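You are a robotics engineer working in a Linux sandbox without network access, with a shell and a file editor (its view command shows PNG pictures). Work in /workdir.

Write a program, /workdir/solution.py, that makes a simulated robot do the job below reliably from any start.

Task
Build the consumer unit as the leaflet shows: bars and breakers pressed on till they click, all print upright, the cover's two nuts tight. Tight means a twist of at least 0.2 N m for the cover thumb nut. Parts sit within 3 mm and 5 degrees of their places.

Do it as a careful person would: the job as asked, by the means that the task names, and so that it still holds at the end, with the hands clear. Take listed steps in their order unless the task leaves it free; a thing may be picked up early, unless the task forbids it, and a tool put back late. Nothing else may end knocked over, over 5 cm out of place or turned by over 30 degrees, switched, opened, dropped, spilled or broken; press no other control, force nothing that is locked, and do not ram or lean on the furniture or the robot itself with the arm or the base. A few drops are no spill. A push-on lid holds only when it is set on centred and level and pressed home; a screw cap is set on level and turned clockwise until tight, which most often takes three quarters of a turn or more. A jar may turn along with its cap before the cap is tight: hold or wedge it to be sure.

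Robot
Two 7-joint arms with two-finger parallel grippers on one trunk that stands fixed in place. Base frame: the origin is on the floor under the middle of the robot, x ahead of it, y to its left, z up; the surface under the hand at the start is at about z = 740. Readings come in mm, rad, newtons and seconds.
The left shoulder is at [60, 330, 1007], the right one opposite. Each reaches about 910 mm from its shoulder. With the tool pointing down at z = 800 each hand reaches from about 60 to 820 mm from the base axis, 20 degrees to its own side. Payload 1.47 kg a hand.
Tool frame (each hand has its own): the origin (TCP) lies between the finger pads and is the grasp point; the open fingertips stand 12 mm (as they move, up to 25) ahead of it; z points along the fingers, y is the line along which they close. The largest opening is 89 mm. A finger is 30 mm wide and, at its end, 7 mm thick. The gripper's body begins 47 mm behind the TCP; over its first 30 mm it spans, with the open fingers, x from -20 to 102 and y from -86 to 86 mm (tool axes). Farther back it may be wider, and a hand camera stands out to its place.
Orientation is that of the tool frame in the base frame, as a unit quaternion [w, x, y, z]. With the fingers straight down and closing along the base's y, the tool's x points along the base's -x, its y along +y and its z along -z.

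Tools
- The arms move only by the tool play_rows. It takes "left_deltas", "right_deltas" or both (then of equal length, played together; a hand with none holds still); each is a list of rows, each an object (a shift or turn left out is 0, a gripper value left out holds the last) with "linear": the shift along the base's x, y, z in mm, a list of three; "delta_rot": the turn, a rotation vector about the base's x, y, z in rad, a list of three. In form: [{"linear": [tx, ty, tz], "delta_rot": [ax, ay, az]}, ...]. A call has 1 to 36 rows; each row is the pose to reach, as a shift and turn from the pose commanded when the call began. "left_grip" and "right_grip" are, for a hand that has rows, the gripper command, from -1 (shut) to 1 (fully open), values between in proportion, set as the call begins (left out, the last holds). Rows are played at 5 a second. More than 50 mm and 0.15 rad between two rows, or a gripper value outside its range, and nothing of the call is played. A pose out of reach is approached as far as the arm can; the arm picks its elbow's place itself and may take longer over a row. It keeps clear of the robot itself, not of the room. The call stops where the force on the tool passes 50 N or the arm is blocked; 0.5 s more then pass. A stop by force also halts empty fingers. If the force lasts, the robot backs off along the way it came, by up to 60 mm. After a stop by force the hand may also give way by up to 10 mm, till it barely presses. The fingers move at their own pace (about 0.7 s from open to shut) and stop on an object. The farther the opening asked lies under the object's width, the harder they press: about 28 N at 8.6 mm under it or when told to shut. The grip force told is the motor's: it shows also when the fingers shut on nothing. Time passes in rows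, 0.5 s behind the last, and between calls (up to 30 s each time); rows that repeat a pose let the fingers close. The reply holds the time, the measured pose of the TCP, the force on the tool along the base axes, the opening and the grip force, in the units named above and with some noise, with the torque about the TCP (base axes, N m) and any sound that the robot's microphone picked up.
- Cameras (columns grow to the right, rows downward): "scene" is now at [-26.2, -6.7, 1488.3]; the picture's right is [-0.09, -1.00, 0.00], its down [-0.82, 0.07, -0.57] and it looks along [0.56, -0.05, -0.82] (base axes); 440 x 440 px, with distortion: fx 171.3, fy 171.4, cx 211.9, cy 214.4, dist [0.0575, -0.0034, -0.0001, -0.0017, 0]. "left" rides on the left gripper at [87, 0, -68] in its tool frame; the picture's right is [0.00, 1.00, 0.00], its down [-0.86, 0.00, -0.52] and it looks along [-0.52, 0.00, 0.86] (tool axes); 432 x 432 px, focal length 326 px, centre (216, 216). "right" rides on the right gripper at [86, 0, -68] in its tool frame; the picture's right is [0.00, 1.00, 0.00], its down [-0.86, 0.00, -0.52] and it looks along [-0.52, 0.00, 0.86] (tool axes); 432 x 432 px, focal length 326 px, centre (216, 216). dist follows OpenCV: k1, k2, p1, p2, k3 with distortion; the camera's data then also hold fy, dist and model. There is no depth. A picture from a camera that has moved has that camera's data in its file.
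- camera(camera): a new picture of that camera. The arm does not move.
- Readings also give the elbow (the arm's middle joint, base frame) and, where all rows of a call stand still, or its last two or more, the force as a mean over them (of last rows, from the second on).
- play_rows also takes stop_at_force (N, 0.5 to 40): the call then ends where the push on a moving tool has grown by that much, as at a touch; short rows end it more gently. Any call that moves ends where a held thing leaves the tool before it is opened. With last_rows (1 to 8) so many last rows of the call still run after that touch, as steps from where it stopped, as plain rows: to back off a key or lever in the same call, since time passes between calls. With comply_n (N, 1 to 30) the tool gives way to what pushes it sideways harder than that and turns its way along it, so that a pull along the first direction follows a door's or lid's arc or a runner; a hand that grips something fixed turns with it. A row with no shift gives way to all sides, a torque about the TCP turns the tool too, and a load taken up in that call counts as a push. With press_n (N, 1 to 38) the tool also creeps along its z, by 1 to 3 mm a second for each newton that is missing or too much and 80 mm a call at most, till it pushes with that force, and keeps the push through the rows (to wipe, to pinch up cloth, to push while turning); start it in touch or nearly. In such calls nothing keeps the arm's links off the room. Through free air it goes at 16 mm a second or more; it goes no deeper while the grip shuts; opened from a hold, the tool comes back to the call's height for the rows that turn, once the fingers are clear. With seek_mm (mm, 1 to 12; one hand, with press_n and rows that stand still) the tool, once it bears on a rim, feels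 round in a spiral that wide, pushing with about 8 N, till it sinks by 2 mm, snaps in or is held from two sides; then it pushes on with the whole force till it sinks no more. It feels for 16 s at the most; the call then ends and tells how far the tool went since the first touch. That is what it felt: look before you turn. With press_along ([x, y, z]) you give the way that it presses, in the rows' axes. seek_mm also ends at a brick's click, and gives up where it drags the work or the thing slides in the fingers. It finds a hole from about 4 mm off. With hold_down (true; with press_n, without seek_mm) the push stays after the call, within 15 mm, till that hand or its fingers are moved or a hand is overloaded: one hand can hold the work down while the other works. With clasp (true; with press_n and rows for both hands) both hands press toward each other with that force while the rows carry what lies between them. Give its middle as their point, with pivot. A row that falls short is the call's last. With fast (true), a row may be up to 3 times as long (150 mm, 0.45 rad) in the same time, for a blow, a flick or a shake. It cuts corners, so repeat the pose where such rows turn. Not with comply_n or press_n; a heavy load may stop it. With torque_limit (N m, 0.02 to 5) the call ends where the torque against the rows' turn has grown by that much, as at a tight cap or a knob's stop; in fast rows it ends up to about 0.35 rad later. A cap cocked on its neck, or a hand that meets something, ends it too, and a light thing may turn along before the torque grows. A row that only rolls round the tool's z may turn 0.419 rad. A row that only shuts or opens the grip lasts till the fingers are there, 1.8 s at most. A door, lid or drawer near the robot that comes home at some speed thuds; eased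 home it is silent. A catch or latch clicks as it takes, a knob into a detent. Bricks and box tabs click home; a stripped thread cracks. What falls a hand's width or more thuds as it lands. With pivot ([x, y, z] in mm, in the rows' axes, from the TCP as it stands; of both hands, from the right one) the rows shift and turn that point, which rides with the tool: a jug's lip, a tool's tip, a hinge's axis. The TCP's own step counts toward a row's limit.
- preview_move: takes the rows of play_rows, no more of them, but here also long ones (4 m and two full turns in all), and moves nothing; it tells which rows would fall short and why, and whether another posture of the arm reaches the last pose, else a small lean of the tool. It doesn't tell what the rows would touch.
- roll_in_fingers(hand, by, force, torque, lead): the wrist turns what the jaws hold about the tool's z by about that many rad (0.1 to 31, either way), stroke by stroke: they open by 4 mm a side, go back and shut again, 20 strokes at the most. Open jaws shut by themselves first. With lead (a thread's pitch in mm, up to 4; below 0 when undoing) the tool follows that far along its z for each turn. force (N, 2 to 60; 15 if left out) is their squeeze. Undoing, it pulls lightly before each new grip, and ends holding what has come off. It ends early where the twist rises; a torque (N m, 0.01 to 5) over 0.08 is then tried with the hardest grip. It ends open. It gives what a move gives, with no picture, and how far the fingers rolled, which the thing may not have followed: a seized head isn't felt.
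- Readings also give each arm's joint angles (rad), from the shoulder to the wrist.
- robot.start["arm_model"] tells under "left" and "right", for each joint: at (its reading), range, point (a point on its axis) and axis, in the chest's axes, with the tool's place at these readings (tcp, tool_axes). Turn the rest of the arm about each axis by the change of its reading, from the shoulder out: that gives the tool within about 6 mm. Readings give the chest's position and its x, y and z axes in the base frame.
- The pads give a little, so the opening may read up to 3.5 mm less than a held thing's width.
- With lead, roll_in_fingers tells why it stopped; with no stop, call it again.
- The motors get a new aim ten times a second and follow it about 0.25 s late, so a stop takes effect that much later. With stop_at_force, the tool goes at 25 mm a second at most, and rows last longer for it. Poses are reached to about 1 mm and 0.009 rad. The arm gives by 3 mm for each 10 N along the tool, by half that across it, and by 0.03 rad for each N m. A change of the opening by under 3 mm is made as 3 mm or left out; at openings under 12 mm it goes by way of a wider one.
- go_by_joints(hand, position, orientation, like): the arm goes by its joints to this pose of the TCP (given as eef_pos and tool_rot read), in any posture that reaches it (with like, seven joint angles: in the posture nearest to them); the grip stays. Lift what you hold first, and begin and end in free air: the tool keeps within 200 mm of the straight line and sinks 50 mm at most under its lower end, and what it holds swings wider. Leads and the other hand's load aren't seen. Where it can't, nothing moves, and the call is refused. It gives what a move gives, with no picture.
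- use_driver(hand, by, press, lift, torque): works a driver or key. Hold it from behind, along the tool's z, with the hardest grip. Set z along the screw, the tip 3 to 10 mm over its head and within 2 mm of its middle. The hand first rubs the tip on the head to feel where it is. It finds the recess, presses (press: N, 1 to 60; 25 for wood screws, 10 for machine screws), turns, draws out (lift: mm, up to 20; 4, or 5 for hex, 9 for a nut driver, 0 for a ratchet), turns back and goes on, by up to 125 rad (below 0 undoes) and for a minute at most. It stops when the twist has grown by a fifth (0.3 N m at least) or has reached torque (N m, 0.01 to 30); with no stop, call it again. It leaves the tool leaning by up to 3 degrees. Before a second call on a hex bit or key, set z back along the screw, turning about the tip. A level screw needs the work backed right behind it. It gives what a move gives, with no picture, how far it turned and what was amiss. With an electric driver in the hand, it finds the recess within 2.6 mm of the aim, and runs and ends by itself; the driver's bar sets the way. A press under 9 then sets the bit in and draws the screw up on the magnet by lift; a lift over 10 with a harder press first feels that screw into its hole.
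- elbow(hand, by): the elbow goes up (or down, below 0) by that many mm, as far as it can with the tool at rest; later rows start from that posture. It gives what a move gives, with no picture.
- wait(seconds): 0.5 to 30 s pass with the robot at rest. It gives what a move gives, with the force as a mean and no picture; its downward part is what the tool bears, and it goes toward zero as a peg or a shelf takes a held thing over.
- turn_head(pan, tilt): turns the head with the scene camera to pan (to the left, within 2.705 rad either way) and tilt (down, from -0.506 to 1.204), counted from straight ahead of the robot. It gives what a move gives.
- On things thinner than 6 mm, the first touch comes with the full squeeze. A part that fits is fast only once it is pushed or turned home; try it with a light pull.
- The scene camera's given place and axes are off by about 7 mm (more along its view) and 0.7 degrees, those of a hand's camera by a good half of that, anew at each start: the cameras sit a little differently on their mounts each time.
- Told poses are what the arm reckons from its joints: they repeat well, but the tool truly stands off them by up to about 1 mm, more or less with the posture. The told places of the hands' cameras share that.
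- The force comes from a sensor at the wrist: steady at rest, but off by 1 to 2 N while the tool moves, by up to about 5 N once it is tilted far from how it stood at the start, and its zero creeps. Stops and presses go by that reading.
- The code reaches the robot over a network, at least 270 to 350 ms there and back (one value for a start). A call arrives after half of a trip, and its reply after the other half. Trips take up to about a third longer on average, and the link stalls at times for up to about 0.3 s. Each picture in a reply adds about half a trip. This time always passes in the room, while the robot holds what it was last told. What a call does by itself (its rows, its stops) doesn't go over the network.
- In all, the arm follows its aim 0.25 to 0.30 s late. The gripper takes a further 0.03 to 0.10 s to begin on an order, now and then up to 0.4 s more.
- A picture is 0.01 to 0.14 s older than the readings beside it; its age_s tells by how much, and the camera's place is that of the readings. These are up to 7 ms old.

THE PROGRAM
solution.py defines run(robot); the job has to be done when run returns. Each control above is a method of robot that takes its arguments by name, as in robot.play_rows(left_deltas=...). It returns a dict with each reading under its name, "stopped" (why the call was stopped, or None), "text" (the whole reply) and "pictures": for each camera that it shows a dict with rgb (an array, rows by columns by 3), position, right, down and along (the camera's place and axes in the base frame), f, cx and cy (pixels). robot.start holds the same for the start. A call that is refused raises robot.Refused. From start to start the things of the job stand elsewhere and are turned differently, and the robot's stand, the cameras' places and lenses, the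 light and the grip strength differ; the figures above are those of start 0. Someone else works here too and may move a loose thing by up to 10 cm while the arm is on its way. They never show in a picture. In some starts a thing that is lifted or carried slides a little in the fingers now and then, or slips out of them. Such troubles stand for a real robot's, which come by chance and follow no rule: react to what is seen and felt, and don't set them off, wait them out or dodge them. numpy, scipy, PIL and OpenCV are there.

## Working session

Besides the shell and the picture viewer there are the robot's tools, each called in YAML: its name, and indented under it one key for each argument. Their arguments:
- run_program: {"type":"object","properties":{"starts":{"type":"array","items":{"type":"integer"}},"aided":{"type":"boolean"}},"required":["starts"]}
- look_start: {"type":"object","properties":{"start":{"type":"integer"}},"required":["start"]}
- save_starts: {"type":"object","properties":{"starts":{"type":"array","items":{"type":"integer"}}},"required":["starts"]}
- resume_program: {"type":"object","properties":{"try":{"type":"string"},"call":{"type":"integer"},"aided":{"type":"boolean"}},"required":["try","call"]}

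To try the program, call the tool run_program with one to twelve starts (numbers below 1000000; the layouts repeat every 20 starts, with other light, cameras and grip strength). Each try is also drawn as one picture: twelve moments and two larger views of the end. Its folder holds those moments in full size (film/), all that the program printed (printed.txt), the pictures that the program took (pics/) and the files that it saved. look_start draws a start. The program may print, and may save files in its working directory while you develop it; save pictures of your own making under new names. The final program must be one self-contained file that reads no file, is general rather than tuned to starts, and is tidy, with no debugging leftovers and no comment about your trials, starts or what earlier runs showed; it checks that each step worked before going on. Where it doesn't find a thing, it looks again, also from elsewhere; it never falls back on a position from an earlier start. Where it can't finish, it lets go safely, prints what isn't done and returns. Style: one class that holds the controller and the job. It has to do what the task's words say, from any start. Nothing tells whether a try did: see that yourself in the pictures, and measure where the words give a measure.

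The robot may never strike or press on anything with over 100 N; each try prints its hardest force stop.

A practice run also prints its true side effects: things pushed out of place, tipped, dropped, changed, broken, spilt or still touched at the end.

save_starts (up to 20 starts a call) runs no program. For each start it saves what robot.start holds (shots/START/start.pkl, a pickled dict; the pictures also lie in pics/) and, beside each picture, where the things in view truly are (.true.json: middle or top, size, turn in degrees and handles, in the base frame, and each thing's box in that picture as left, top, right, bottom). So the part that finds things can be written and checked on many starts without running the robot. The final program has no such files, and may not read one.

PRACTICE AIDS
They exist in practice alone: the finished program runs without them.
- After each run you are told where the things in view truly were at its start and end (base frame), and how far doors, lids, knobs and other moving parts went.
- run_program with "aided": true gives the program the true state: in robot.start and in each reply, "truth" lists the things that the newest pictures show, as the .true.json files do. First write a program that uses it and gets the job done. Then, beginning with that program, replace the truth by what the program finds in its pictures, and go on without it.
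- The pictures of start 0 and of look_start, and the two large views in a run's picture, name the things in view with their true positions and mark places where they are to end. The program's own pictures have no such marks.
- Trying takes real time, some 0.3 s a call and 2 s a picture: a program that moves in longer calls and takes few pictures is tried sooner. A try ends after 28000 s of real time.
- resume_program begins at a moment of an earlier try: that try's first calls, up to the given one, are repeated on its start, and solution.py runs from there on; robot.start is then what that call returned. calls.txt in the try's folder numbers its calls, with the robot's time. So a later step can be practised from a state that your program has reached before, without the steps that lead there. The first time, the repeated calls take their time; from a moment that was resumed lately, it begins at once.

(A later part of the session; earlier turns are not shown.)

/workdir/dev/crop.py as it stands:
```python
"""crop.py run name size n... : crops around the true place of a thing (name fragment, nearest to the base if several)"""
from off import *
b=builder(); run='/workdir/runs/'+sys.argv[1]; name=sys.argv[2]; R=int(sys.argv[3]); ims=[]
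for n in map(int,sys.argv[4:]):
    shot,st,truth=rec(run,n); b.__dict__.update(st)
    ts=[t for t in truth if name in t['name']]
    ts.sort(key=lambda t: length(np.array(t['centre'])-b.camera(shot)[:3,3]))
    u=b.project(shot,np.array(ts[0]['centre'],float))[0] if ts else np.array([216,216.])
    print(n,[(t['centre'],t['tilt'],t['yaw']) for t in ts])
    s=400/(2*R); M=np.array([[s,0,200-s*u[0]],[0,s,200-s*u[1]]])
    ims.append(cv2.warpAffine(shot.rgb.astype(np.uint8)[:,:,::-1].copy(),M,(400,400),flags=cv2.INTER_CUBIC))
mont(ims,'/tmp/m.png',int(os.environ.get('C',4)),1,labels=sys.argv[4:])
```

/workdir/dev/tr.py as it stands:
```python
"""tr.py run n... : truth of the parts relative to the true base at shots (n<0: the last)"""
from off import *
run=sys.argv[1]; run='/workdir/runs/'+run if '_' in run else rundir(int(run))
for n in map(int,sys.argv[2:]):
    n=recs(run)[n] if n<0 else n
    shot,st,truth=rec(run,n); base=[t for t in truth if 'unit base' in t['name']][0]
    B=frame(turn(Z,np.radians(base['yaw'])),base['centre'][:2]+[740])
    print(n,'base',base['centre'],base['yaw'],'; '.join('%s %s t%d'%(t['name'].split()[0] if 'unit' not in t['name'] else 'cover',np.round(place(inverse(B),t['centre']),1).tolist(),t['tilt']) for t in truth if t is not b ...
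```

run_program:
  starts: [162,163,164,165,166,167,168,169,170,171]
  aided: true

```text
start 162: the program ran to its end; ended at 2396 s after 1216 calls; force stops 2, the hardest at 50 N; side effects: none; picture: runs/031_start162/film.png
truly, at the start (base frame, mm): consumer unit base middle [441.0, -100.0, 776.0], turned -91.0 degrees; consumer unit cover middle [364.0, -413.0, 750.0], turned -101.0 degrees; neutral terminal bar middle [288.0, -61.0, 747.0], turned 87.0 degrees; earth terminal bar middle [247.0, 51.0, 747.0], turned 129.0 degrees; insulated busbar middle [233.0, -123.0, 746.0], turned 95.0 degrees; main switch module middle [378.0, 103.0, 758.0], turned 102.0 degrees; earth leakage module middle [421.0, 350.0, 758.0], turned -159.0 degrees; hob breaker module middle [233.0, 230.0, 749.0], turned -135.0 degrees; oven breaker module middle [434.0, 228.0, 749.0], turned 128.0 degrees; socket breaker module middle [496.0, 106.0, 749.0], turned -29.0 degrees; fridge breaker module middle [560.0, 220.0, 749.0], turned -10.0 degrees; light breaker module middle [350.0, 231.0, 749.0], turned 63.0 degrees; cover thumb nut middle [541.0, -303.0, 748.0], turned 125.0 degrees; cover thumb nut middle [665.0, -326.0, 748.0], turned 133.0 degrees; leaflet middle [787.0, -47.0, 873.0], turned -98.0 degrees
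truly, at the end (base frame, mm): consumer unit base middle [441.0, -101.0, 776.0], turned -91.0 degrees; consumer unit cover middle [441.0, -101.0, 804.0], turned -91.0 degrees; main switch module middle [432.0, -164.0, 782.0], turned -91.0 degrees; earth leakage module middle [432.0, -128.0, 782.0], turned -92.0 degrees; hob breaker module middle [433.0, -101.0, 783.0], turned -91.0 degrees; oven breaker module middle [434.0, -83.0, 783.0], turned -91.0 degrees; socket breaker module middle [434.0, -65.0, 782.0], turned -91.0 degrees; fridge breaker module middle [435.0, -47.0, 782.0], turned -91.0 degrees; light breaker module middle [435.0, -29.0, 783.0], turned -91.0 degrees; cover thumb nut middle [443.0, 0.0, 805.0], turned -158.0 degrees; cover thumb nut middle [439.0, -202.0, 805.0], turned -112.0 degrees
The first nut is tight at 0.33 N m.
The second nut is tight at 0.44 N m.

start 163: the program ran to its end; ended at 483 s after 243 calls; force stops 0; side effects: none; picture: runs/031_start163/film.png
truly, at the start (base frame, mm): consumer unit base middle [515.0, -100.0, 776.0], turned -90.0 degrees; consumer unit cover middle [432.0, -394.0, 750.0], turned -177.0 degrees; neutral terminal bar middle [317.0, -172.0, 747.0], turned 60.0 degrees; earth terminal bar middle [306.0, 31.0, 747.0], turned 100.0 degrees; insulated busbar middle [383.0, -77.0, 746.0], turned 92.0 degrees; main switch module middle [521.0, 89.0, 758.0], turned -55.0 degrees; earth leakage module middle [418.0, 236.0, 758.0], turned -91.0 degrees; hob breaker module middle [450.0, 381.0, 749.0], turned 149.0 degrees; oven breaker module middle [627.0, 125.0, 749.0], turned 135.0 degrees; socket breaker module middle [391.0, 155.0, 749.0], turned -106.0 degrees; fridge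 breaker module middle [539.0, 252.0, 749.0], turned -15.0 degrees; light breaker module middle [343.0, 376.0, 749.0], turned -141.0 degrees; cover thumb nut middle [616.0, -407.0, 748.0], turned -32.0 degrees; cover thumb nut middle [666.0, -112.0, 748.0], turned 50.0 degrees; leaflet middle [823.0, -117.0, 873.0], turned -97.0 degrees
truly, at the end (base frame, mm): consumer unit base middle [515.0, -100.0, 776.0], turned -90.0 degrees; consumer unit cover middle [432.0, -394.0, 750.0], turned -177.0 degrees; neutral terminal bar middle [317.0, -172.0, 747.0], turned 60.0 degrees; earth terminal bar middle [306.0, 31.0, 747.0], turned 100.0 degrees; insulated busbar middle [468.0, -79.0, 762.0], turned -85.0 degrees; main switch module middle [521.0, 89.0, 758.0], turned -55.0 degrees; earth leakage module middle [418.0, 236.0, 758.0], turned -91.0 degrees; hob breaker module middle [450.0, 381.0, 749.0], turned 149.0 degrees; oven breaker module middle [627.0, 125.0, 749.0], turned 135.0 degrees; socket breaker module middle [391.0, 155.0, 749.0], turned -106.0 degrees; fridge breaker module middle [539.0, 252.0, 749.0], turned -15.0 degrees; light breaker module middle [343.0, 376.0, 749.0], turned -141.0 degrees; cover thumb nut middle [616.0, -407.0, 748.0], turned -32.0 degrees
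Stopped at the busbar: zero-size array to reduction operation maximum which has no identity. Not done: busbar, earth bar, neutral bar, main switch, earth leakage module, hob breaker, oven breaker, socket breaker, fridge breaker, light breaker, cover, first nut, second nut.

start 164: the program ran to its end; ended at 430 s after 230 calls; force stops 0; side effects: none; picture: runs/031_start164/film.png
truly, at the start (base frame, mm): consumer unit base middle [452.0, -6.0, 776.0], turned -87.0 degrees; consumer unit cover middle [366.0, -365.0, 750.0], turned 27.0 degrees; neutral terminal bar middle [483.0, -178.0, 747.0], turned 161.0 degrees; earth terminal bar middle [250.0, 93.0, 747.0], turned -53.0 degrees; insulated busbar middle [323.0, 45.0, 753.0], turned -89.0 degrees; main switch module middle [272.0, 221.0, 758.0], turned 128.0 degrees; earth leakage module middle [613.0, -62.0, 758.0], turned 155.0 degrees; hob breaker module middle [433.0, 405.0, 749.0], turned -59.0 degrees; oven breaker module middle [613.0, 317.0, 749.0], turned 31.0 degrees; socket breaker module middle [387.0, 228.0, 749.0], turned 162.0 degrees; fridge breaker module middle [317.0, 501.0, 749.0], turned 177.0 degrees; light breaker module middle [317.0, 376.0, 749.0], turned 96.0 degrees; cover thumb nut middle [312.0, -181.0, 748.0], turned 93.0 degrees; cover thumb nut middle [597.0, -273.0, 748.0], turned 162.0 degrees; leaflet middle [782.0, -37.0, 873.0], turned -91.0 degrees
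truly, at the end (base frame, mm): consumer unit base middle [452.0, -6.0, 776.0], turned -87.0 degrees; consumer unit cover middle [366.0, -365.0, 750.0], turned 27.0 degrees; neutral terminal bar middle [483.0, -178.0, 747.0], turned 161.0 degrees; earth terminal bar middle [250.0, 93.0, 747.0], turned -53.0 degrees; insulated busbar middle [411.0, 0.0, 757.0], turned 90.0 degrees; main switch module middle [272.0, 221.0, 758.0], turned 128.0 degrees; earth leakage module middle [613.0, -62.0, 758.0], turned 155.0 degrees; hob breaker module middle [433.0, 405.0, 749.0], turned -59.0 degrees; oven breaker module middle [613.0, 317.0, 749.0], turned 31.0 degrees; socket breaker module middle [387.0, 228.0, 749.0], turned 162.0 degrees; fridge breaker module middle [317.0, 501.0, 749.0], turned 177.0 degrees; light breaker module middle [317.0, 376.0, 749.0], turned 96.0 degrees; cover thumb nut middle [312.0, -181.0, 748.0], turned 93.0 degrees; cover thumb nut middle [597.0, -273.0, 748.0], turned 162.0 degrees
Stopped at the busbar: zero-size array to reduction operation maximum which has no identity. Not done: busbar, earth bar, neutral bar, main switch, earth leakage module, hob breaker, oven breaker, socket breaker, fridge breaker, light breaker, cover, first nut, second nut.

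start 165: the program ran to its end; ended at 487 s after 248 calls; force stops 0; side effects: none; picture: runs/031_start165/film.png
truly, at the start (base frame, mm): consumer unit base middle [556.0, -68.0, 776.0], turned -86.0 degrees; consumer unit cover middle [478.0, -458.0, 750.0], turned -8.0 degrees; neutral terminal bar middle [376.0, 94.0, 747.0], turned 75.0 degrees; earth terminal bar middle [396.0, -261.0, 747.0], turned -165.0 degrees; insulated busbar middle [382.0, -45.0, 753.0], turned -103.0 degrees; main switch module middle [475.0, 130.0, 758.0], turned -19.0 degrees; earth leakage module middle [713.0, 124.0, 758.0], turned -179.0 degrees; hob breaker module middle [408.0, 429.0, 749.0], turned 7.0 degrees; oven breaker module middle [340.0, 242.0, 749.0], turned -178.0 degrees; socket breaker module middle [638.0, 240.0, 749.0], turned -129.0 degrees; fridge breaker module middle [492.0, 281.0, 749.0], turned -173.0 degrees; light breaker module middle [612.0, 126.0, 749.0], turned -78.0 degrees; cover thumb nut middle [539.0, -282.0, 748.0], turned -135.0 degrees; cover thumb nut middle [700.0, -283.0, 748.0], turned -1.0 degrees
truly, at the end (base frame, mm): consumer unit base middle [556.0, -68.0, 776.0], turned -86.0 degrees; consumer unit cover middle [478.0, -458.0, 750.0], turned -8.0 degrees; neutral terminal bar middle [376.0, 94.0, 747.0], turned 75.0 degrees; earth terminal bar middle [396.0, -261.0, 747.0], turned -165.0 degrees; insulated busbar middle [513.0, -71.0, 749.0], turned -86.0 degrees; main switch module middle [475.0, 130.0, 758.0], turned -19.0 degrees; earth leakage module middle [713.0, 124.0, 758.0], turned -179.0 degrees; hob breaker module middle [408.0, 429.0, 749.0], turned 7.0 degrees; oven breaker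 module middle [340.0, 242.0, 749.0], turned -178.0 degrees; socket breaker module middle [638.0, 240.0, 749.0], turned -129.0 degrees; fridge breaker module middle [492.0, 281.0, 749.0], turned -173.0 degrees; light breaker module middle [612.0, 126.0, 749.0], turned -78.0 degrees; cover thumb nut middle [539.0, -282.0, 748.0], turned -135.0 degrees; cover thumb nut middle [700.0, -283.0, 748.0], turned -1.0 degrees
Stopped at the busbar: zero-size array to reduction operation maximum which has no identity. Not done: busbar, earth bar, neutral bar, main switch, earth leakage module, hob breaker, oven breaker, socket breaker, fridge breaker, light breaker, cover, first nut, second nut.

start 166: the program ran to its end; ended at 406 s after 207 calls; force stops 0; side effects: none; picture: runs/031_start166/film.png
truly, at the start (base frame, mm): consumer unit base middle [500.0, -24.0, 776.0], turned -87.0 degrees; consumer unit cover middle [502.0, -381.0, 750.0], turned -1.0 degrees; neutral terminal bar middle [350.0, -77.0, 747.0], turned 87.0 degrees; earth terminal bar middle [342.0, 77.0, 747.0], turned 62.0 degrees; insulated busbar middle [301.0, -163.0, 746.0], turned -87.0 degrees; main switch module middle [593.0, 196.0, 758.0], turned 69.0 degrees; earth leakage module middle [310.0, 229.0, 758.0], turned -32.0 degrees; hob breaker module middle [480.0, 264.0, 749.0], turned 180.0 degrees; oven breaker module middle [582.0, 336.0, 775.0], turned 57.0 degrees; socket breaker module middle [444.0, 422.0, 749.0], turned 98.0 degrees; fridge breaker module middle [450.0, 149.0, 749.0], turned 94.0 degrees; light breaker module middle [646.0, -93.0, 749.0], turned 178.0 degrees; cover thumb nut middle [703.0, -276.0, 748.0], turned -118.0 degrees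; cover thumb nut middle [559.0, -235.0, 748.0], turned 131.0 degrees; leaflet middle [819.0, 3.0, 873.0], turned -95.0 degrees
truly, at the end (base frame, mm): consumer unit base middle [500.0, -24.0, 776.0], turned -87.0 degrees; consumer unit cover middle [502.0, -381.0, 750.0], turned -1.0 degrees; neutral terminal bar middle [350.0, -77.0, 747.0], turned 87.0 degrees; earth terminal bar middle [342.0, 77.0, 747.0], turned 62.0 degrees; insulated busbar middle [375.0, 142.0, 776.0], turned -60.0 degrees; main switch module middle [593.0, 196.0, 758.0], turned 69.0 degrees; earth leakage module middle [310.0, 230.0, 758.0], turned -32.0 degrees; hob breaker module middle [480.0, 264.0, 749.0], turned 180.0 degrees; oven breaker module middle [582.0, 336.0, 775.0], turned 57.0 degrees; socket breaker module middle [444.0, 422.0, 749.0], turned 98.0 degrees; fridge breaker module middle [456.0, 148.0, 749.0], turned 94.0 degrees; light breaker module middle [646.0, -93.0, 749.0], turned 178.0 degrees; cover thumb nut middle [703.0, -276.0, 748.0], turned -118.0 degrees; cover thumb nut middle [559.0, -235.0, 748.0], turned 131.0 degrees
Stopped at the busbar: zero-size array to reduction operation maximum which has no identity. Not done: busbar, earth bar, neutral bar, main switch, earth leakage module, hob breaker, oven breaker, socket breaker, fridge breaker, light breaker, cover, first nut, second nut.

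start 167: the program ran to its end; ended at 2634 s after 1311 calls; force stops 0; side effects: none; picture: runs/031_start167/film.png
truly, at the start (base frame, mm): consumer unit base middle [497.0, -136.0, 776.0], turned 13.0 degrees; consumer unit cover middle [389.0, -435.0, 750.0], turned -90.0 degrees; neutral terminal bar middle [254.0, -230.0, 747.0], turned 83.0 degrees; earth terminal bar middle [272.0, -58.0, 747.0], turned -89.0 degrees; insulated busbar middle [315.0, -202.0, 753.0], turned -105.0 degrees; main switch module middle [361.0, 359.0, 758.0], turned 27.0 degrees; earth leakage module middle [540.0, 256.0, 758.0], turned -90.0 degrees; hob breaker module middle [237.0, 44.0, 749.0], turned -144.0 degrees; oven breaker module middle [556.0, 81.0, 749.0], turned -161.0 degrees; socket breaker module middle [308.0, 136.0, 749.0], turned -65.0 degrees; fridge breaker module middle [427.0, 158.0, 749.0], turned -74.0 degrees; light breaker module middle [301.0, 246.0, 749.0], turned 5.0 degrees; cover thumb nut middle [626.0, -332.0, 748.0], turned 160.0 degrees; cover thumb nut middle [578.0, -400.0, 748.0], turned -178.0 degrees; leaflet middle [786.0, -62.0, 873.0], turned -92.0 degrees
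truly, at the end (base frame, mm): consumer unit base middle [498.0, -137.0, 776.0], turned 14.0 degrees; consumer unit cover middle [499.0, -137.0, 804.0], turned 14.0 degrees; main switch module middle [562.0, -130.0, 782.0], turned 14.0 degrees; earth leakage module middle [527.0, -138.0, 782.0], turned 14.0 degrees; hob breaker module middle [500.0, -144.0, 782.0], turned 14.0 degrees; oven breaker module middle [483.0, -149.0, 782.0], turned 14.0 degrees; socket breaker module middle [465.0, -154.0, 782.0], turned 14.0 degrees; fridge breaker module middle [448.0, -158.0, 782.0], turned 14.0 degrees; light breaker module middle [430.0, -162.0, 782.0], turned 14.0 degrees; cover thumb nut middle [596.0, -113.0, 805.0], turned 160.0 degrees; cover thumb nut middle [400.0, -161.0, 805.0], turned -18.0 degrees
The first nut is tight at 0.39 N m.
The second nut is tight at 0.32 N m.

start 168: the program ran to its end; ended at 2095 s after 1051 calls; force stops 3, the hardest at 56 N; side effects: none; picture: runs/031_start168/film.png
truly, at the start (base frame, mm): consumer unit base middle [588.0, -51.0, 776.0], turned -19.0 degrees; consumer unit cover middle [460.0, -373.0, 750.0], turned -84.0 degrees; neutral terminal bar middle [351.0, -152.0, 747.0], turned -75.0 degrees; earth terminal bar middle [355.0, 10.0, 747.0], turned -137.0 degrees; insulated busbar middle [418.0, -50.0, 753.0], turned -90.0 degrees; main switch module middle [372.0, 113.0, 758.0], turned 109.0 degrees; earth leakage module middle [683.0, 165.0, 758.0], turned -72.0 degrees; hob breaker module middle [608.0, 346.0, 749.0], turned -141.0 degrees; oven breaker module middle [515.0, 216.0, 749.0], turned -155.0 degrees; socket breaker module middle [393.0, 214.0, 749.0], turned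 -93.0 degrees; fridge breaker module middle [562.0, 129.0, 749.0], turned -53.0 degrees; light breaker module middle [530.0, 468.0, 749.0], turned 34.0 degrees; cover thumb nut middle [616.0, -305.0, 748.0], turned -73.0 degrees; cover thumb nut middle [642.0, -232.0, 748.0], turned -177.0 degrees; leaflet middle [877.0, 9.0, 873.0], turned -98.0 degrees
truly, at the end (base frame, mm): consumer unit base middle [589.0, -52.0, 776.0], turned -19.0 degrees; consumer unit cover middle [589.0, -52.0, 804.0], turned -19.0 degrees; main switch module middle [646.0, -81.0, 783.0], turned -19.0 degrees; earth leakage module middle [612.0, -69.0, 782.0], turned -19.0 degrees; hob breaker module middle [586.0, -59.0, 782.0], turned -19.0 degrees; oven breaker module middle [569.0, -53.0, 782.0], turned -19.0 degrees; socket breaker module middle [552.0, -47.0, 782.0], turned -19.0 degrees; fridge breaker module middle [535.0, -41.0, 783.0], turned -19.0 degrees; light breaker module middle [519.0, -35.0, 783.0], turned -19.0 degrees; cover thumb nut middle [684.0, -85.0, 805.0], turned -54.0 degrees; cover thumb nut middle [494.0, -18.0, 805.0], turned -129.0 degrees
The first nut is tight at 0.34 N m.
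The second nut is tight at 0.31 N m.

start 169: the program ran to its end; ended at 2475 s after 1257 calls; force stops 0; side effects: none; picture: runs/031_start169/film.png
truly, at the start (base frame, mm): consumer unit base middle [498.0, -130.0, 776.0], turned -97.0 degrees; consumer unit cover middle [401.0, -481.0, 750.0], turned -160.0 degrees; neutral terminal bar middle [261.0, -269.0, 747.0], turned 68.0 degrees; earth terminal bar middle [340.0, 33.0, 747.0], turned -114.0 degrees; insulated busbar middle [529.0, 80.0, 746.0], turned 175.0 degrees; main switch module middle [457.0, 182.0, 758.0], turned -75.0 degrees; earth leakage module middle [591.0, 187.0, 758.0], turned 105.0 degrees; hob breaker module middle [261.0, 272.0, 749.0], turned -27.0 degrees; oven breaker module middle [310.0, 143.0, 749.0], turned -171.0 degrees; socket breaker module middle [559.0, 314.0, 749.0], turned 160.0 degrees; fridge breaker module middle [296.0, -69.0, 749.0], turned -83.0 degrees; light breaker module middle [378.0, 341.0, 749.0], turned -164.0 degrees; cover thumb nut middle [330.0, -258.0, 748.0], turned 53.0 degrees; cover thumb nut middle [670.0, -400.0, 748.0], turned -152.0 degrees; leaflet middle [755.0, -78.0, 873.0], turned -89.0 degrees
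truly, at the end (base frame, mm): consumer unit base middle [497.0, -132.0, 776.0], turned -97.0 degrees; consumer unit cover middle [497.0, -132.0, 804.0], turned -97.0 degrees; main switch module middle [482.0, -193.0, 782.0], turned -97.0 degrees; earth leakage module middle [486.0, -157.0, 783.0], turned -97.0 degrees; hob breaker module middle [490.0, -131.0, 783.0], turned -97.0 degrees; oven breaker module middle [492.0, -113.0, 782.0], turned -97.0 degrees; socket breaker module middle [495.0, -95.0, 782.0], turned -97.0 degrees; fridge breaker module middle [497.0, -77.0, 782.0], turned -97.0 degrees; light breaker module middle [499.0, -60.0, 783.0], turned -97.0 degrees; cover thumb nut middle [485.0, -232.0, 805.0], turned -13.0 degrees; cover thumb nut middle [510.0, -32.0, 805.0], turned -68.0 degrees
The first nut is tight at 0.33 N m.
The second nut is tight at 0.32 N m.

start 170: the program ran to its end; ended at 2209 s after 781 calls; force stops 0; side effects: none; picture: runs/031_start170/film.png
truly, at the start (base frame, mm): consumer unit base middle [453.0, -122.0, 776.0], turned -83.0 degrees; consumer unit cover middle [406.0, -458.0, 750.0], turned -63.0 degrees; neutral terminal bar middle [473.0, 70.0, 747.0], turned -111.0 degrees; earth terminal bar middle [266.0, 93.0, 747.0], turned -66.0 degrees; insulated busbar middle [292.0, -158.0, 753.0], turned -92.0 degrees; main switch module middle [469.0, 228.0, 758.0], turned -150.0 degrees; earth leakage module middle [568.0, 75.0, 758.0], turned 163.0 degrees; hob breaker module middle [223.0, 208.0, 749.0], turned -178.0 degrees; oven breaker module middle [375.0, 87.0, 749.0], turned 135.0 degrees; socket breaker module middle [326.0, 245.0, 775.0], turned -154.0 degrees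; fridge breaker module middle [338.0, 354.0, 749.0], turned -67.0 degrees; light breaker module middle [614.0, 191.0, 749.0], turned 16.0 degrees; cover thumb nut middle [579.0, -309.0, 748.0], turned 6.0 degrees; cover thumb nut middle [714.0, -417.0, 748.0], turned 55.0 degrees; leaflet middle [786.0, -105.0, 873.0], turned -98.0 degrees
truly, at the end (base frame, mm): consumer unit base middle [452.0, -122.0, 776.0], turned -83.0 degrees; consumer unit cover middle [406.0, -458.0, 750.0], turned -63.0 degrees; neutral terminal bar middle [473.0, 70.0, 747.0], turned -111.0 degrees; earth terminal bar middle [540.0, -177.0, 750.0], turned -79.0 degrees; insulated busbar middle [397.0, -128.0, 757.0], turned -83.0 degrees; main switch module middle [469.0, 228.0, 758.0], turned -150.0 degrees; earth leakage module middle [568.0, 75.0, 758.0], turned 163.0 degrees; hob breaker module middle [223.0, 208.0, 749.0], turned -178.0 degrees; oven breaker module middle [375.0, 87.0, 749.0], turned 135.0 degrees; socket breaker module middle [326.0, 245.0, 775.0], turned -154.0 degrees; fridge breaker module middle [338.0, 354.0, 749.0], turned -67.0 degrees; light breaker module middle [614.0, 191.0, 749.0], turned 16.0 degrees; cover thumb nut middle [579.0, -309.0, 748.0], turned 6.0 degrees; cover thumb nut middle [714.0, -417.0, 748.0], turned 55.0 degrees
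Stopped at the earth bar: it slipped out of the fingers. Not done: earth bar, neutral bar, main switch, earth leakage module, hob breaker, oven breaker, socket breaker, fridge breaker, light breaker, cover, first nut, second nut.

start 171: the program ran to its end; ended at 425 s after 221 calls; force stops 0; side effects: none; picture: runs/031_start171/film.png
truly, at the start (base frame, mm): consumer unit base middle [552.0, -165.0, 776.0], turned -74.0 degrees; consumer unit cover middle [433.0, -463.0, 750.0], turned 80.0 degrees; neutral terminal bar middle [292.0, -191.0, 747.0], turned -105.0 degrees; earth terminal bar middle [319.0, -93.0, 753.0], turned -85.0 degrees; insulated busbar middle [352.0, -162.0, 753.0], turned -89.0 degrees; main switch module middle [354.0, 124.0, 758.0], turned 24.0 degrees; earth leakage module middle [547.0, 286.0, 758.0], turned 73.0 degrees; hob breaker module middle [521.0, 59.0, 749.0], turned 128.0 degrees; oven breaker module middle [333.0, -9.0, 749.0], turned 75.0 degrees; socket breaker module middle [282.0, 94.0, 749.0], turned -160.0 degrees; fridge breaker module middle [327.0, 332.0, 749.0], turned -163.0 degrees; light breaker module middle [665.0, 92.0, 749.0], turned -7.0 degrees; cover thumb nut middle [632.0, -357.0, 748.0], turned -154.0 degrees; cover thumb nut middle [363.0, -294.0, 748.0], turned -154.0 degrees; leaflet middle [823.0, -217.0, 873.0], turned -86.0 degrees
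truly, at the end (base frame, mm): consumer unit base middle [552.0, -165.0, 776.0], turned -74.0 degrees; consumer unit cover middle [433.0, -463.0, 750.0], turned 80.0 degrees; neutral terminal bar middle [292.0, -191.0, 747.0], turned -105.0 degrees; earth terminal bar middle [319.0, -93.0, 753.0], turned -85.0 degrees; insulated busbar middle [474.0, -184.0, 749.0], turned -74.0 degrees; main switch module middle [354.0, 124.0, 758.0], turned 24.0 degrees; earth leakage module middle [547.0, 286.0, 758.0], turned 73.0 degrees; hob breaker module middle [521.0, 59.0, 749.0], turned 128.0 degrees; oven breaker module middle [333.0, -9.0, 749.0], turned 75.0 degrees; socket breaker module middle [282.0, 94.0, 749.0], turned -160.0 degrees; fridge breaker module middle [327.0, 332.0, 749.0], turned -163.0 degrees; light breaker module middle [665.0, 92.0, 749.0], turned -7.0 degrees; cover thumb nut middle [632.0, -357.0, 748.0], turned -154.0 degrees; cover thumb nut middle [363.0, -294.0, 748.0], turned -154.0 degrees
Stopped at the busbar: zero-size array to reduction operation maximum which has no identity. Not done: busbar, earth bar, neutral bar, main switch, earth leakage module, hob breaker, oven breaker, socket breaker, fridge breaker, light breaker, cover, first nut, second nut.
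```

```bash
cd /workdir; grep -m1 -A26 "TROUBLE BUG" runs/031_start163/log.txt | cut -c1-160; for s in 162 167 168 169 170; do echo "== $s: $(grep -E 'TROUBLE' runs/031_start$s/log.txt | grep -v posture | cut -c9-80 | sed 's/^advance //' | tr '\n' ';')"; done
```

```text
TROUBLE BUG Traceback (most recent call last):
  File "<string>", line 32, in g
  File "solution.py", line 1988, in advance
    self.search()
    ~~~~~~~~~~~^^
  File "solution.py", line 2082, in g
    try: r = f(self, *a, **k)
             ~^^^^^^^^^^^^^^^
  File "solution.py", line 1275, in search
    self.follow_leads()
    ~~~~~~~~~~~~~~~~~^^
  File "solution.py", line 1267, in follow_leads
    self.look_for(name, point)
    ~~~~~~~~~~~~~^^^^^^^^^^^^^
  File "solution.py", line 2082, in g
    try: r = f(self, *a, **k)
             ~^^^^^^^^^^^^^^^
  File "solution.py", line 1260, in look_for
    self.detect_tumbled(name, shots, (target[:2] - 190, target[:2] + 190))
    ~~~~~~~~~~~~~~~~~~~^^^^^^^^^^^^^^^^^^^^^^^^^^^^^^^^^^^^^^^^^^^^^^^^^^^
  File "solution.py", line 2082, in g
    try: r = f(self, *a, **k)
             ~^^^^^^^^^^^^^^^
  File "solution.py", line 1201, in detect_tumbled
    proposed = self.propose(shape, rest, [KINDS[name].paint], views, area, 6, (0, 12, 24, 42, 60))
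  File "solution.py", line 1023, in propose
    reach = int(length(np.concatenate([points, faces])[:, :2]).max() / cell) + 2
== 162: the fingers did not get hold of it;CHAOS drop earth bar u 0.92 at [ 22.  66. 106.];it slipped out of the fingers;CHAOS drop socket breaker u 0.81 at [-33.   9. 145.];it slipped out of the fingers;it slipped out of the fingers;it slipped out of the fingers;CHAOS drop first nut u 0.91 at [112.  27. 126.];it slipped out of the fingers;
== 167: CHAOS drop neutral bar u 0.61 at [  1. 145. 122.];it slipped out of the fingers;CHAOS drop earth leakage module u 0.86 at [ 23.   1. 127.];it slipped out of the fingers;it slipped out of the fingers;the hob breaker is no longer where it was;the hob breaker is no longer where it was;the hob breaker is no longer where it was;CHAOS drop second nut u 0.98 at [-97.  -4. 116.];it slipped out of the fingers;the second nut is no longer where it was;it has to be taken in another way;it has to be taken in another way;
== 168: CHAOS drop neutral bar u 0.98 at [-54.  60. 106.];it slipped out of the fingers;CHAOS drop light breaker u 0.91 at [-70.  -4. 126.];it slipped out of the fingers;CHAOS drop first nut u 0.89 at [111. -27. 115.];it slipped out of the fingers;
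== 169: CHAOS drop earth bar u 0.88 at [  2.  47. 105.];it slipped out of the fingers;it slipped out of the fingers;CHAOS drop main switch u 0.95 at [ 40.  -4. 120.];it slipped out of the fingers;the arm was stopped: stopped (left hand): the held thing left th;it slipped out of the fingers;it slipped out of the fingers;the arm was stopped: stopped (left hand): the held thing left th;it slipped out of the fingers;it does not stand in its place;CHAOS drop first nut u 0.60 at [122. -48. 109.];it slipped out of the fingers;
== 170: the busbar is no longer where it was;CHAOS drop earth bar u 0.81 at [ 62.  72. 135.];it slipped out of the fingers;
```

```bash
cd /workdir; grep -m1 -A34 "TROUBLE BUG" runs/031_start163/log.txt | tail -8 | cut -c1-160; grep -n -E "TROUBLE|^==|^ --|tumbled|detect" runs/031_start170/log.txt | tail -50 | cut -c1-200
```

```text
                ~~~~~~~~~~~~~~~~~~~~~~~~~~~~~~~~~~~~~~~~~~~~~~~~~~^^
    return umr_maximum(a, axis, None, out, keepdims, initial, where)
ValueError: zero-size array to reduction operation maximum which has no identity

== search @121 []
 -- look_for busbar
  #122 t243 r play 1x [0. 0. 0.] [0. 0. 0.] right_grip=1.0 -> [383.0, 5.1, 949.4] F [0.03, -0.39, 0.22] T [0.07, 0.02, 0.05] w 88.800  
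819:    tumbled earth bar cpu 18.504 [ 527.56 -179.74  749.12   64.78   78.39   76.63]
820:== pick @600 earth bar []
822: -- drag earth bar
834:== search @610 []
835: -- look_for earth bar
851:detect cpu 0.145 [616, 619, 623] missing ['earth bar'] {}
852:    tumbled earth bar cpu 17.952 [ 527.82 -179.52  749.34  -74.16   61.11  -61.22]
853:== pick @623 earth bar []
855: -- drag earth bar
866:== search @631 []
867: -- look_for earth bar
880:detect cpu 0.155 [635, 638, 642] missing ['earth bar'] {}
881:    tumbled earth bar cpu 17.812 [ 527.25 -179.14  748.89  -75.     61.71  -61.12]
882:== pick @642 earth bar []
884: -- drag earth bar
896:== search @652 []
897: -- look_for earth bar
913:detect cpu 0.152 [658, 661, 665] missing ['earth bar'] {}
914:    tumbled earth bar cpu 18.876 [ 527.55 -179.47  749.12  -74.61   62.69  -59.95]
915:== pick @665 earth bar []
917: -- drag earth bar
929:== search @675 []
930: -- look_for earth bar
946:detect cpu 0.153 [681, 684, 688] missing ['earth bar'] {}
947:    tumbled earth bar cpu 17.790 [ 527.98 -179.7   748.31  -73.6    61.29  -61.17]
948:== pick @688 earth bar []
950: -- drag earth bar
962:== search @698 []
963: -- look_for earth bar
979:detect cpu 0.129 [704, 707, 711] missing ['earth bar'] {}
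980:    tumbled earth bar cpu 17.138 [ 527.46 -179.89  749.17  -76.08   62.5   -60.2 ]
981:== pick @711 earth bar []
983: -- drag earth bar
995:== search @721 []
996: -- look_for earth bar
1011:detect cpu 0.118 [727, 730, 734] missing ['earth bar'] {}
1012:    tumbled earth bar cpu 17.049 [ 527.36 -179.62  748.38   64.83   77.75   77.13]
1013:== pick @734 earth bar []
1015: -- drag earth bar
1027:== search @744 []
1028: -- look_for earth bar
1043:detect cpu 0.140 [750, 753, 757] missing ['earth bar'] {}
1044:    tumbled earth bar cpu 15.223 [ 527.51 -179.71  748.7   -74.65   62.5   -60.42]
1045:== pick @757 earth bar []
1047: -- drag earth bar
1059:== search @767 []
1060: -- look_for earth bar
1077:detect cpu 0.138 [773, 776, 780] missing ['earth bar'] {}
1078:    tumbled earth bar cpu 17.511 [ 527.33 -179.7   749.28  -75.86   63.35  -59.68]
1079:== withdraw @780 []
```

```bash
cd /workdir; sed -n '820,834p;853,866p' runs/031_start170/log.txt | sed 's/press_along=\[[^]]*\]//' | cut -c1-260; grep -E "play.*press_n=4 " runs/031_start170/log.txt | tail -24 | sed 's/press_along=\[[^]]*\]//' | cut -c1-200; cd dev; python crop.py 031_start170 earth 90 773 776 780; python tr.py 031_start170 780 | head
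```

```text
== pick @600 earth bar []
    plan NONE
 -- drag earth bar
  #601 t1643 l play 1x [0. 0. 0.] [0. 0. 0.] left_grip=0.12 -> [360.8, 469.7, 1039.7] F [-0.05, 0.14, 0.03] T [-0.05, 0.0, 0.03] w 49.700  
  #602 t1647 r go_b  -> [359.3, -470.1, 1038.9] F [-0.6, -0.1, 0.4] T [0.04, -0.08, -0.01] w 88.800 [-0.232, -0.515, -0.166, 2.307, -0.079, 1.344, 0.141] 
  #603 t1650 l go_b  -> [594.0, 223.8, 1022.2] F [0.4, 0.0, 0.0] T [0.0, 0.06, 0.03] w 49.700 [0.278, 0.225, -0.059, 1.606, -0.059, 1.309, 0.489] 
  #604 t1652 l go_b  -> [536.4, -176.3, 857.2] F [0.2, 0.1, 0.3] T [-0.03, 0.03, 0.02] w 49.700 [0.796, 0.956, 0.038, 0.92, -0.031, 1.267, 0.826] 
  #606 shot left
    measure base 1 score 0.835 share 0.613 moved [ 0.39 -0.51 -0.04  0.   -0.   -0.13]
    measure earth bar 1 score 0.855 share 0.155 moved [-0.24  0.08 -0.34 -0.59  0.21 -0.93]
  #607 t1656 l play 1x [0. 0. 0.] [0. 0. 0.] left_grip=-1.0 -> [538.0, -177.5, 857.6] F [-0.19, 0.04, 0.44] T [0.01, 0.02, 0.02] w 0.000  
  #608 t1661 l play 21x [  0.   -0.2 -80.7] [0.002 0.    0.002] stop_at_force=3 -> [538.3, -177.9, 781.7] F [-0.1, 0.4, 1.8] T [0.0, -0.03, 0.03] w 0.000  stopped in row 21 (left hand): the force on the tool changed by as much as was asked; the commanded pose 
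  #609 t1664 l play 36x [-35.   0.   0.] [0. 0. 0.] press_n=4  stop_at_force=12 -> [526.2, -177.5, 781.5] F [-0.5, 0.8, 3.4] T [-0.05, -0.04, 0.02] w 0.000  stopped in row 12 (left hand): the force on the tool changed by as much as was asked; the commanded pos
  #610 t1666 l play 7x [ 0.  0. 92.] [0. 0. 0.]  -> [527.8, -177.5, 873.6] F [0.4, 0.0, 0.0] T [-0.01, 0.06, 0.02] w 0.000  
== search @610 []
== pick @623 earth bar []
    plan NONE
 -- drag earth bar
  #624 t1713 r play 1x [0. 0. 0.] [0. 0. 0.] right_grip=0.12 -> [527.3, -61.0, 949.5] F [0.63, 5.65, 2.93] T [-0.19, 0.08, -0.07] w 49.700  
  #625 t1715 r go_b  -> [538.2, -177.6, 858.3] F [-1.0, 0.1, 0.6] T [-0.02, -0.14, -0.01] w 49.700 [0.272, 0.241, 0.037, 2.072, -0.009, 0.829, 1.885] 
  #627 shot right
    measure base 1 score 0.833 share 0.552 moved [-0.66  0.11  0.15 -0.    0.   -0.08]
    measure leaflet 1 score 0.086 share 0.117 moved [-0.    4.42  0.    0.    0.    0.02]
    measure earth bar 1 score 0.752 share 0.846 moved [ 0.79 -0.58 -0.26 -1.85 -0.18  3.44]
  #628 t1718 r play 1x [0. 0. 0.] [0. 0. 0.] right_grip=-1.0 -> [538.3, -177.5, 858.3] F [-0.87, 0.13, 0.69] T [-0.01, -0.12, -0.01] w 0.000  
  #629 t1724 r play 21x [  0.   0. -81.] [-0.003  0.    -0.   ] stop_at_force=3 -> [538.2, -177.2, 781.6] F [-1.4, 0.0, 2.2] T [0.02, -0.22, 0.0] w 0.000  stopped in row 21 (right hand): the force on the tool changed by as much as was asked; the commanded pose
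  #630 t1732 r play 36x [-35.   0.   0.] [0. 0. 0.] press_n=4  stop_at_force=12 -> [504.9, -177.6, 767.8] F [0.63, -0.56, 3.91] T [-0.06, -0.16, 0.01] w 0.000  
  #631 t1734 r play 7x [ 0.  0. 92.] [0. 0. 0.]  -> [503.4, -177.4, 858.0] F [-0.9, -0.2, 0.6] T [0.03, -0.14, -0.02] w 0.000  
== search @631 []
  #257 t609 l play 36x [-35.   0.   0.] [0. 0. 0.] press_n=4  stop_at_force=12 -> [503.8, -178.9, 767.6] F [-0.91, 1.83, 4.14] T [-0.07, 0.0, 0.02] w 0.000  
  #280 t675 l play 36x [-35.   0.   0.] [0. 0. 0.] press_n=4  stop_at_force=12 -> [531.5, -177.9, 781.5] F [-0.5, 0.0, 1.7] T [0.05, 0.03, 0.02] w 0.000  stopped in row 9 (left hand): the force on the
  #303 t743 l play 36x [-35.   0.   0.] [0. 0. 0.] press_n=4  stop_at_force=12 -> [528.8, -178.6, 781.3] F [-1.4, 0.0, 2.8] T [0.12, -0.04, 0.03] w 0.000  stopped in row 11 (left hand): the force on t
  #326 t811 l play 36x [-35.   0.   0.] [0. 0. 0.] press_n=4  stop_at_force=12 -> [526.5, -178.3, 781.6] F [-1.1, 1.6, 3.1] T [-0.02, -0.03, 0.03] w 0.000  stopped in row 12 (left hand): the force on 
  #349 t874 l play 36x [-35.   0.   0.] [0. 0. 0.] press_n=4  stop_at_force=12 -> [534.8, -178.6, 781.5] F [-0.4, 1.1, 4.0] T [0.11, 0.01, 0.04] w 0.000  stopped in row 6 (left hand): the force on the
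  #370 t930 r play 36x [-35.   0.   0.] [0. 0. 0.] press_n=4  stop_at_force=12 -> [533.4, -178.1, 782.0] F [-1.6, -0.4, 3.2] T [0.03, -0.05, 0.0] w 0.000  stopped in row 8 (right hand): the force on t
  #389 t985 r play 36x [-35.   0.   0.] [0. 0. 0.] press_n=4  stop_at_force=12 -> [531.8, -178.8, 781.9] F [-1.5, -0.4, 2.1] T [0.08, -0.05, 0.0] w 0.000  stopped in row 8 (right hand): the force on t
  #410 t1050 l play 36x [-35.   0.   0.] [0. 0. 0.] press_n=4  stop_at_force=12 -> [525.3, -178.1, 781.6] F [-0.6, 0.5, 1.3] T [-0.02, -0.05, 0.02] w 0.000  stopped in row 13 (left hand): the force on
  #431 t1115 r play 36x [-35.   0.   0.] [0. 0. 0.] press_n=4  stop_at_force=12 -> [504.4, -177.8, 767.8] F [1.25, -1.08, 4.1] T [0.11, -0.14, -0.04] w 0.000  
  #452 t1180 l play 36x [-35.   0.   0.] [0. 0. 0.] press_n=4  stop_at_force=12 -> [528.4, -176.5, 781.7] F [-1.2, 1.9, 3.0] T [-0.08, -0.09, 0.03] w 0.000  stopped in row 10 (left hand): the force on
  #475 t1245 l play 36x [-35.   0.   0.] [0. 0. 0.] press_n=4  stop_at_force=12 -> [524.9, -177.4, 781.6] F [-0.1, 1.1, 3.6] T [-0.03, -0.05, 0.02] w 0.000  stopped in row 13 (left hand): the force on
  #498 t1312 l play 36x [-35.   0.   0.] [0. 0. 0.] press_n=4  stop_at_force=12 -> [531.2, -177.4, 781.5] F [-1.0, 1.1, 1.5] T [-0.02, -0.08, 0.03] w 0.000  stopped in row 8 (left hand): the force on 
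  #519 t1382 r play 36x [-35.   0.   0.] [0. 0. 0.] press_n=4  stop_at_force=12 -> [504.0, -177.4, 767.9] F [1.02, -0.8, 4.02] T [-0.06, -0.14, 0.02] w 0.000  
  #540 t1447 l play 36x [-35.   0.   0.] [0. 0. 0.] press_n=4  stop_at_force=12 -> [530.3, -176.9, 781.5] F [-0.3, 0.6, 2.0] T [0.01, -0.06, 0.03] w 0.000  stopped in row 9 (left hand): the force on t
  #563 t1524 l play 36x [-35.   0.   0.] [0. 0. 0.] press_n=4  stop_at_force=12 -> [504.0, -178.9, 767.6] F [-1.28, 1.65, 3.65] T [0.02, -0.06, 0.07] w 0.000  
  #586 t1594 l play 36x [-35.   0.   0.] [0. 0. 0.] press_n=4  stop_at_force=12 -> [521.7, -177.0, 781.6] F [-0.6, 0.8, 3.2] T [0.04, -0.07, 0.02] w 0.000  stopped in row 16 (left hand): the force on 
  #609 t1664 l play 36x [-35.   0.   0.] [0. 0. 0.] press_n=4  stop_at_force=12 -> [526.2, -177.5, 781.5] F [-0.5, 0.8, 3.4] T [-0.05, -0.04, 0.02] w 0.000  stopped in row 12 (left hand): the force on
  #630 t1732 r play 36x [-35.   0.   0.] [0. 0. 0.] press_n=4  stop_at_force=12 -> [504.9, -177.6, 767.8] F [0.63, -0.56, 3.91] T [-0.06, -0.16, 0.01] w 0.000  
  #651 t1801 l play 36x [-35.   0.   0.] [0. 0. 0.] press_n=4  stop_at_force=12 -> [502.9, -177.7, 767.5] F [-1.04, 0.81, 3.48] T [0.03, -0.01, 0.04] w 0.000  
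  #674 t1871 l play 36x [-35.   0.   0.] [0. 0. 0.] press_n=4  stop_at_force=12 -> [532.0, -177.5, 781.9] F [-0.2, 1.1, 1.3] T [-0.17, 0.02, 0.03] w 0.000  stopped in row 8 (left hand): the force on t
  #697 t1944 l play 36x [-35.   0.   0.] [0. 0. 0.] press_n=4  stop_at_force=12 -> [503.4, -177.8, 767.5] F [-0.42, 1.31, 2.22] T [-0.11, 0.05, 0.02] w 0.000  
  #720 t2019 l play 36x [-35.   0.   0.] [0. 0. 0.] press_n=4  stop_at_force=12 -> [503.2, -178.5, 767.6] F [0.17, 0.49, 1.16] T [-0.06, 0.0, 0.01] w 0.000  
  #743 t2088 l play 36x [-35.   0.   0.] [0. 0. 0.] press_n=4  stop_at_force=12 -> [523.3, -178.2, 781.5] F [0.2, 0.3, 1.0] T [-0.06, 0.04, 0.01] w 0.000  stopped in row 14 (left hand): the force on t
  #766 t2160 l play 36x [-35.   0.   0.] [0. 0. 0.] press_n=4  stop_at_force=12 -> [503.1, -177.8, 769.7] F [0.2, 0.77, 1.19] T [-0.15, 0.06, 0.02] w 0.000  
773 [([540.0, -177.0, 750.0], 90, -79.0), ([568.0, 75.0, 758.0], 90, 163.0)]
776 [([540.0, -177.0, 750.0], 90, -79.0), ([568.0, 75.0, 758.0], 90, 163.0)]
780 [([540.0, -177.0, 750.0], 90, -79.0), ([568.0, 75.0, 758.0], 90, 163.0)]
780 base [452.0, -122.0, 776.0] -83.0 earth [65.3, 80.6, 10.0] t90; insulated [-0.7, -55.3, 17.0] t0
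```

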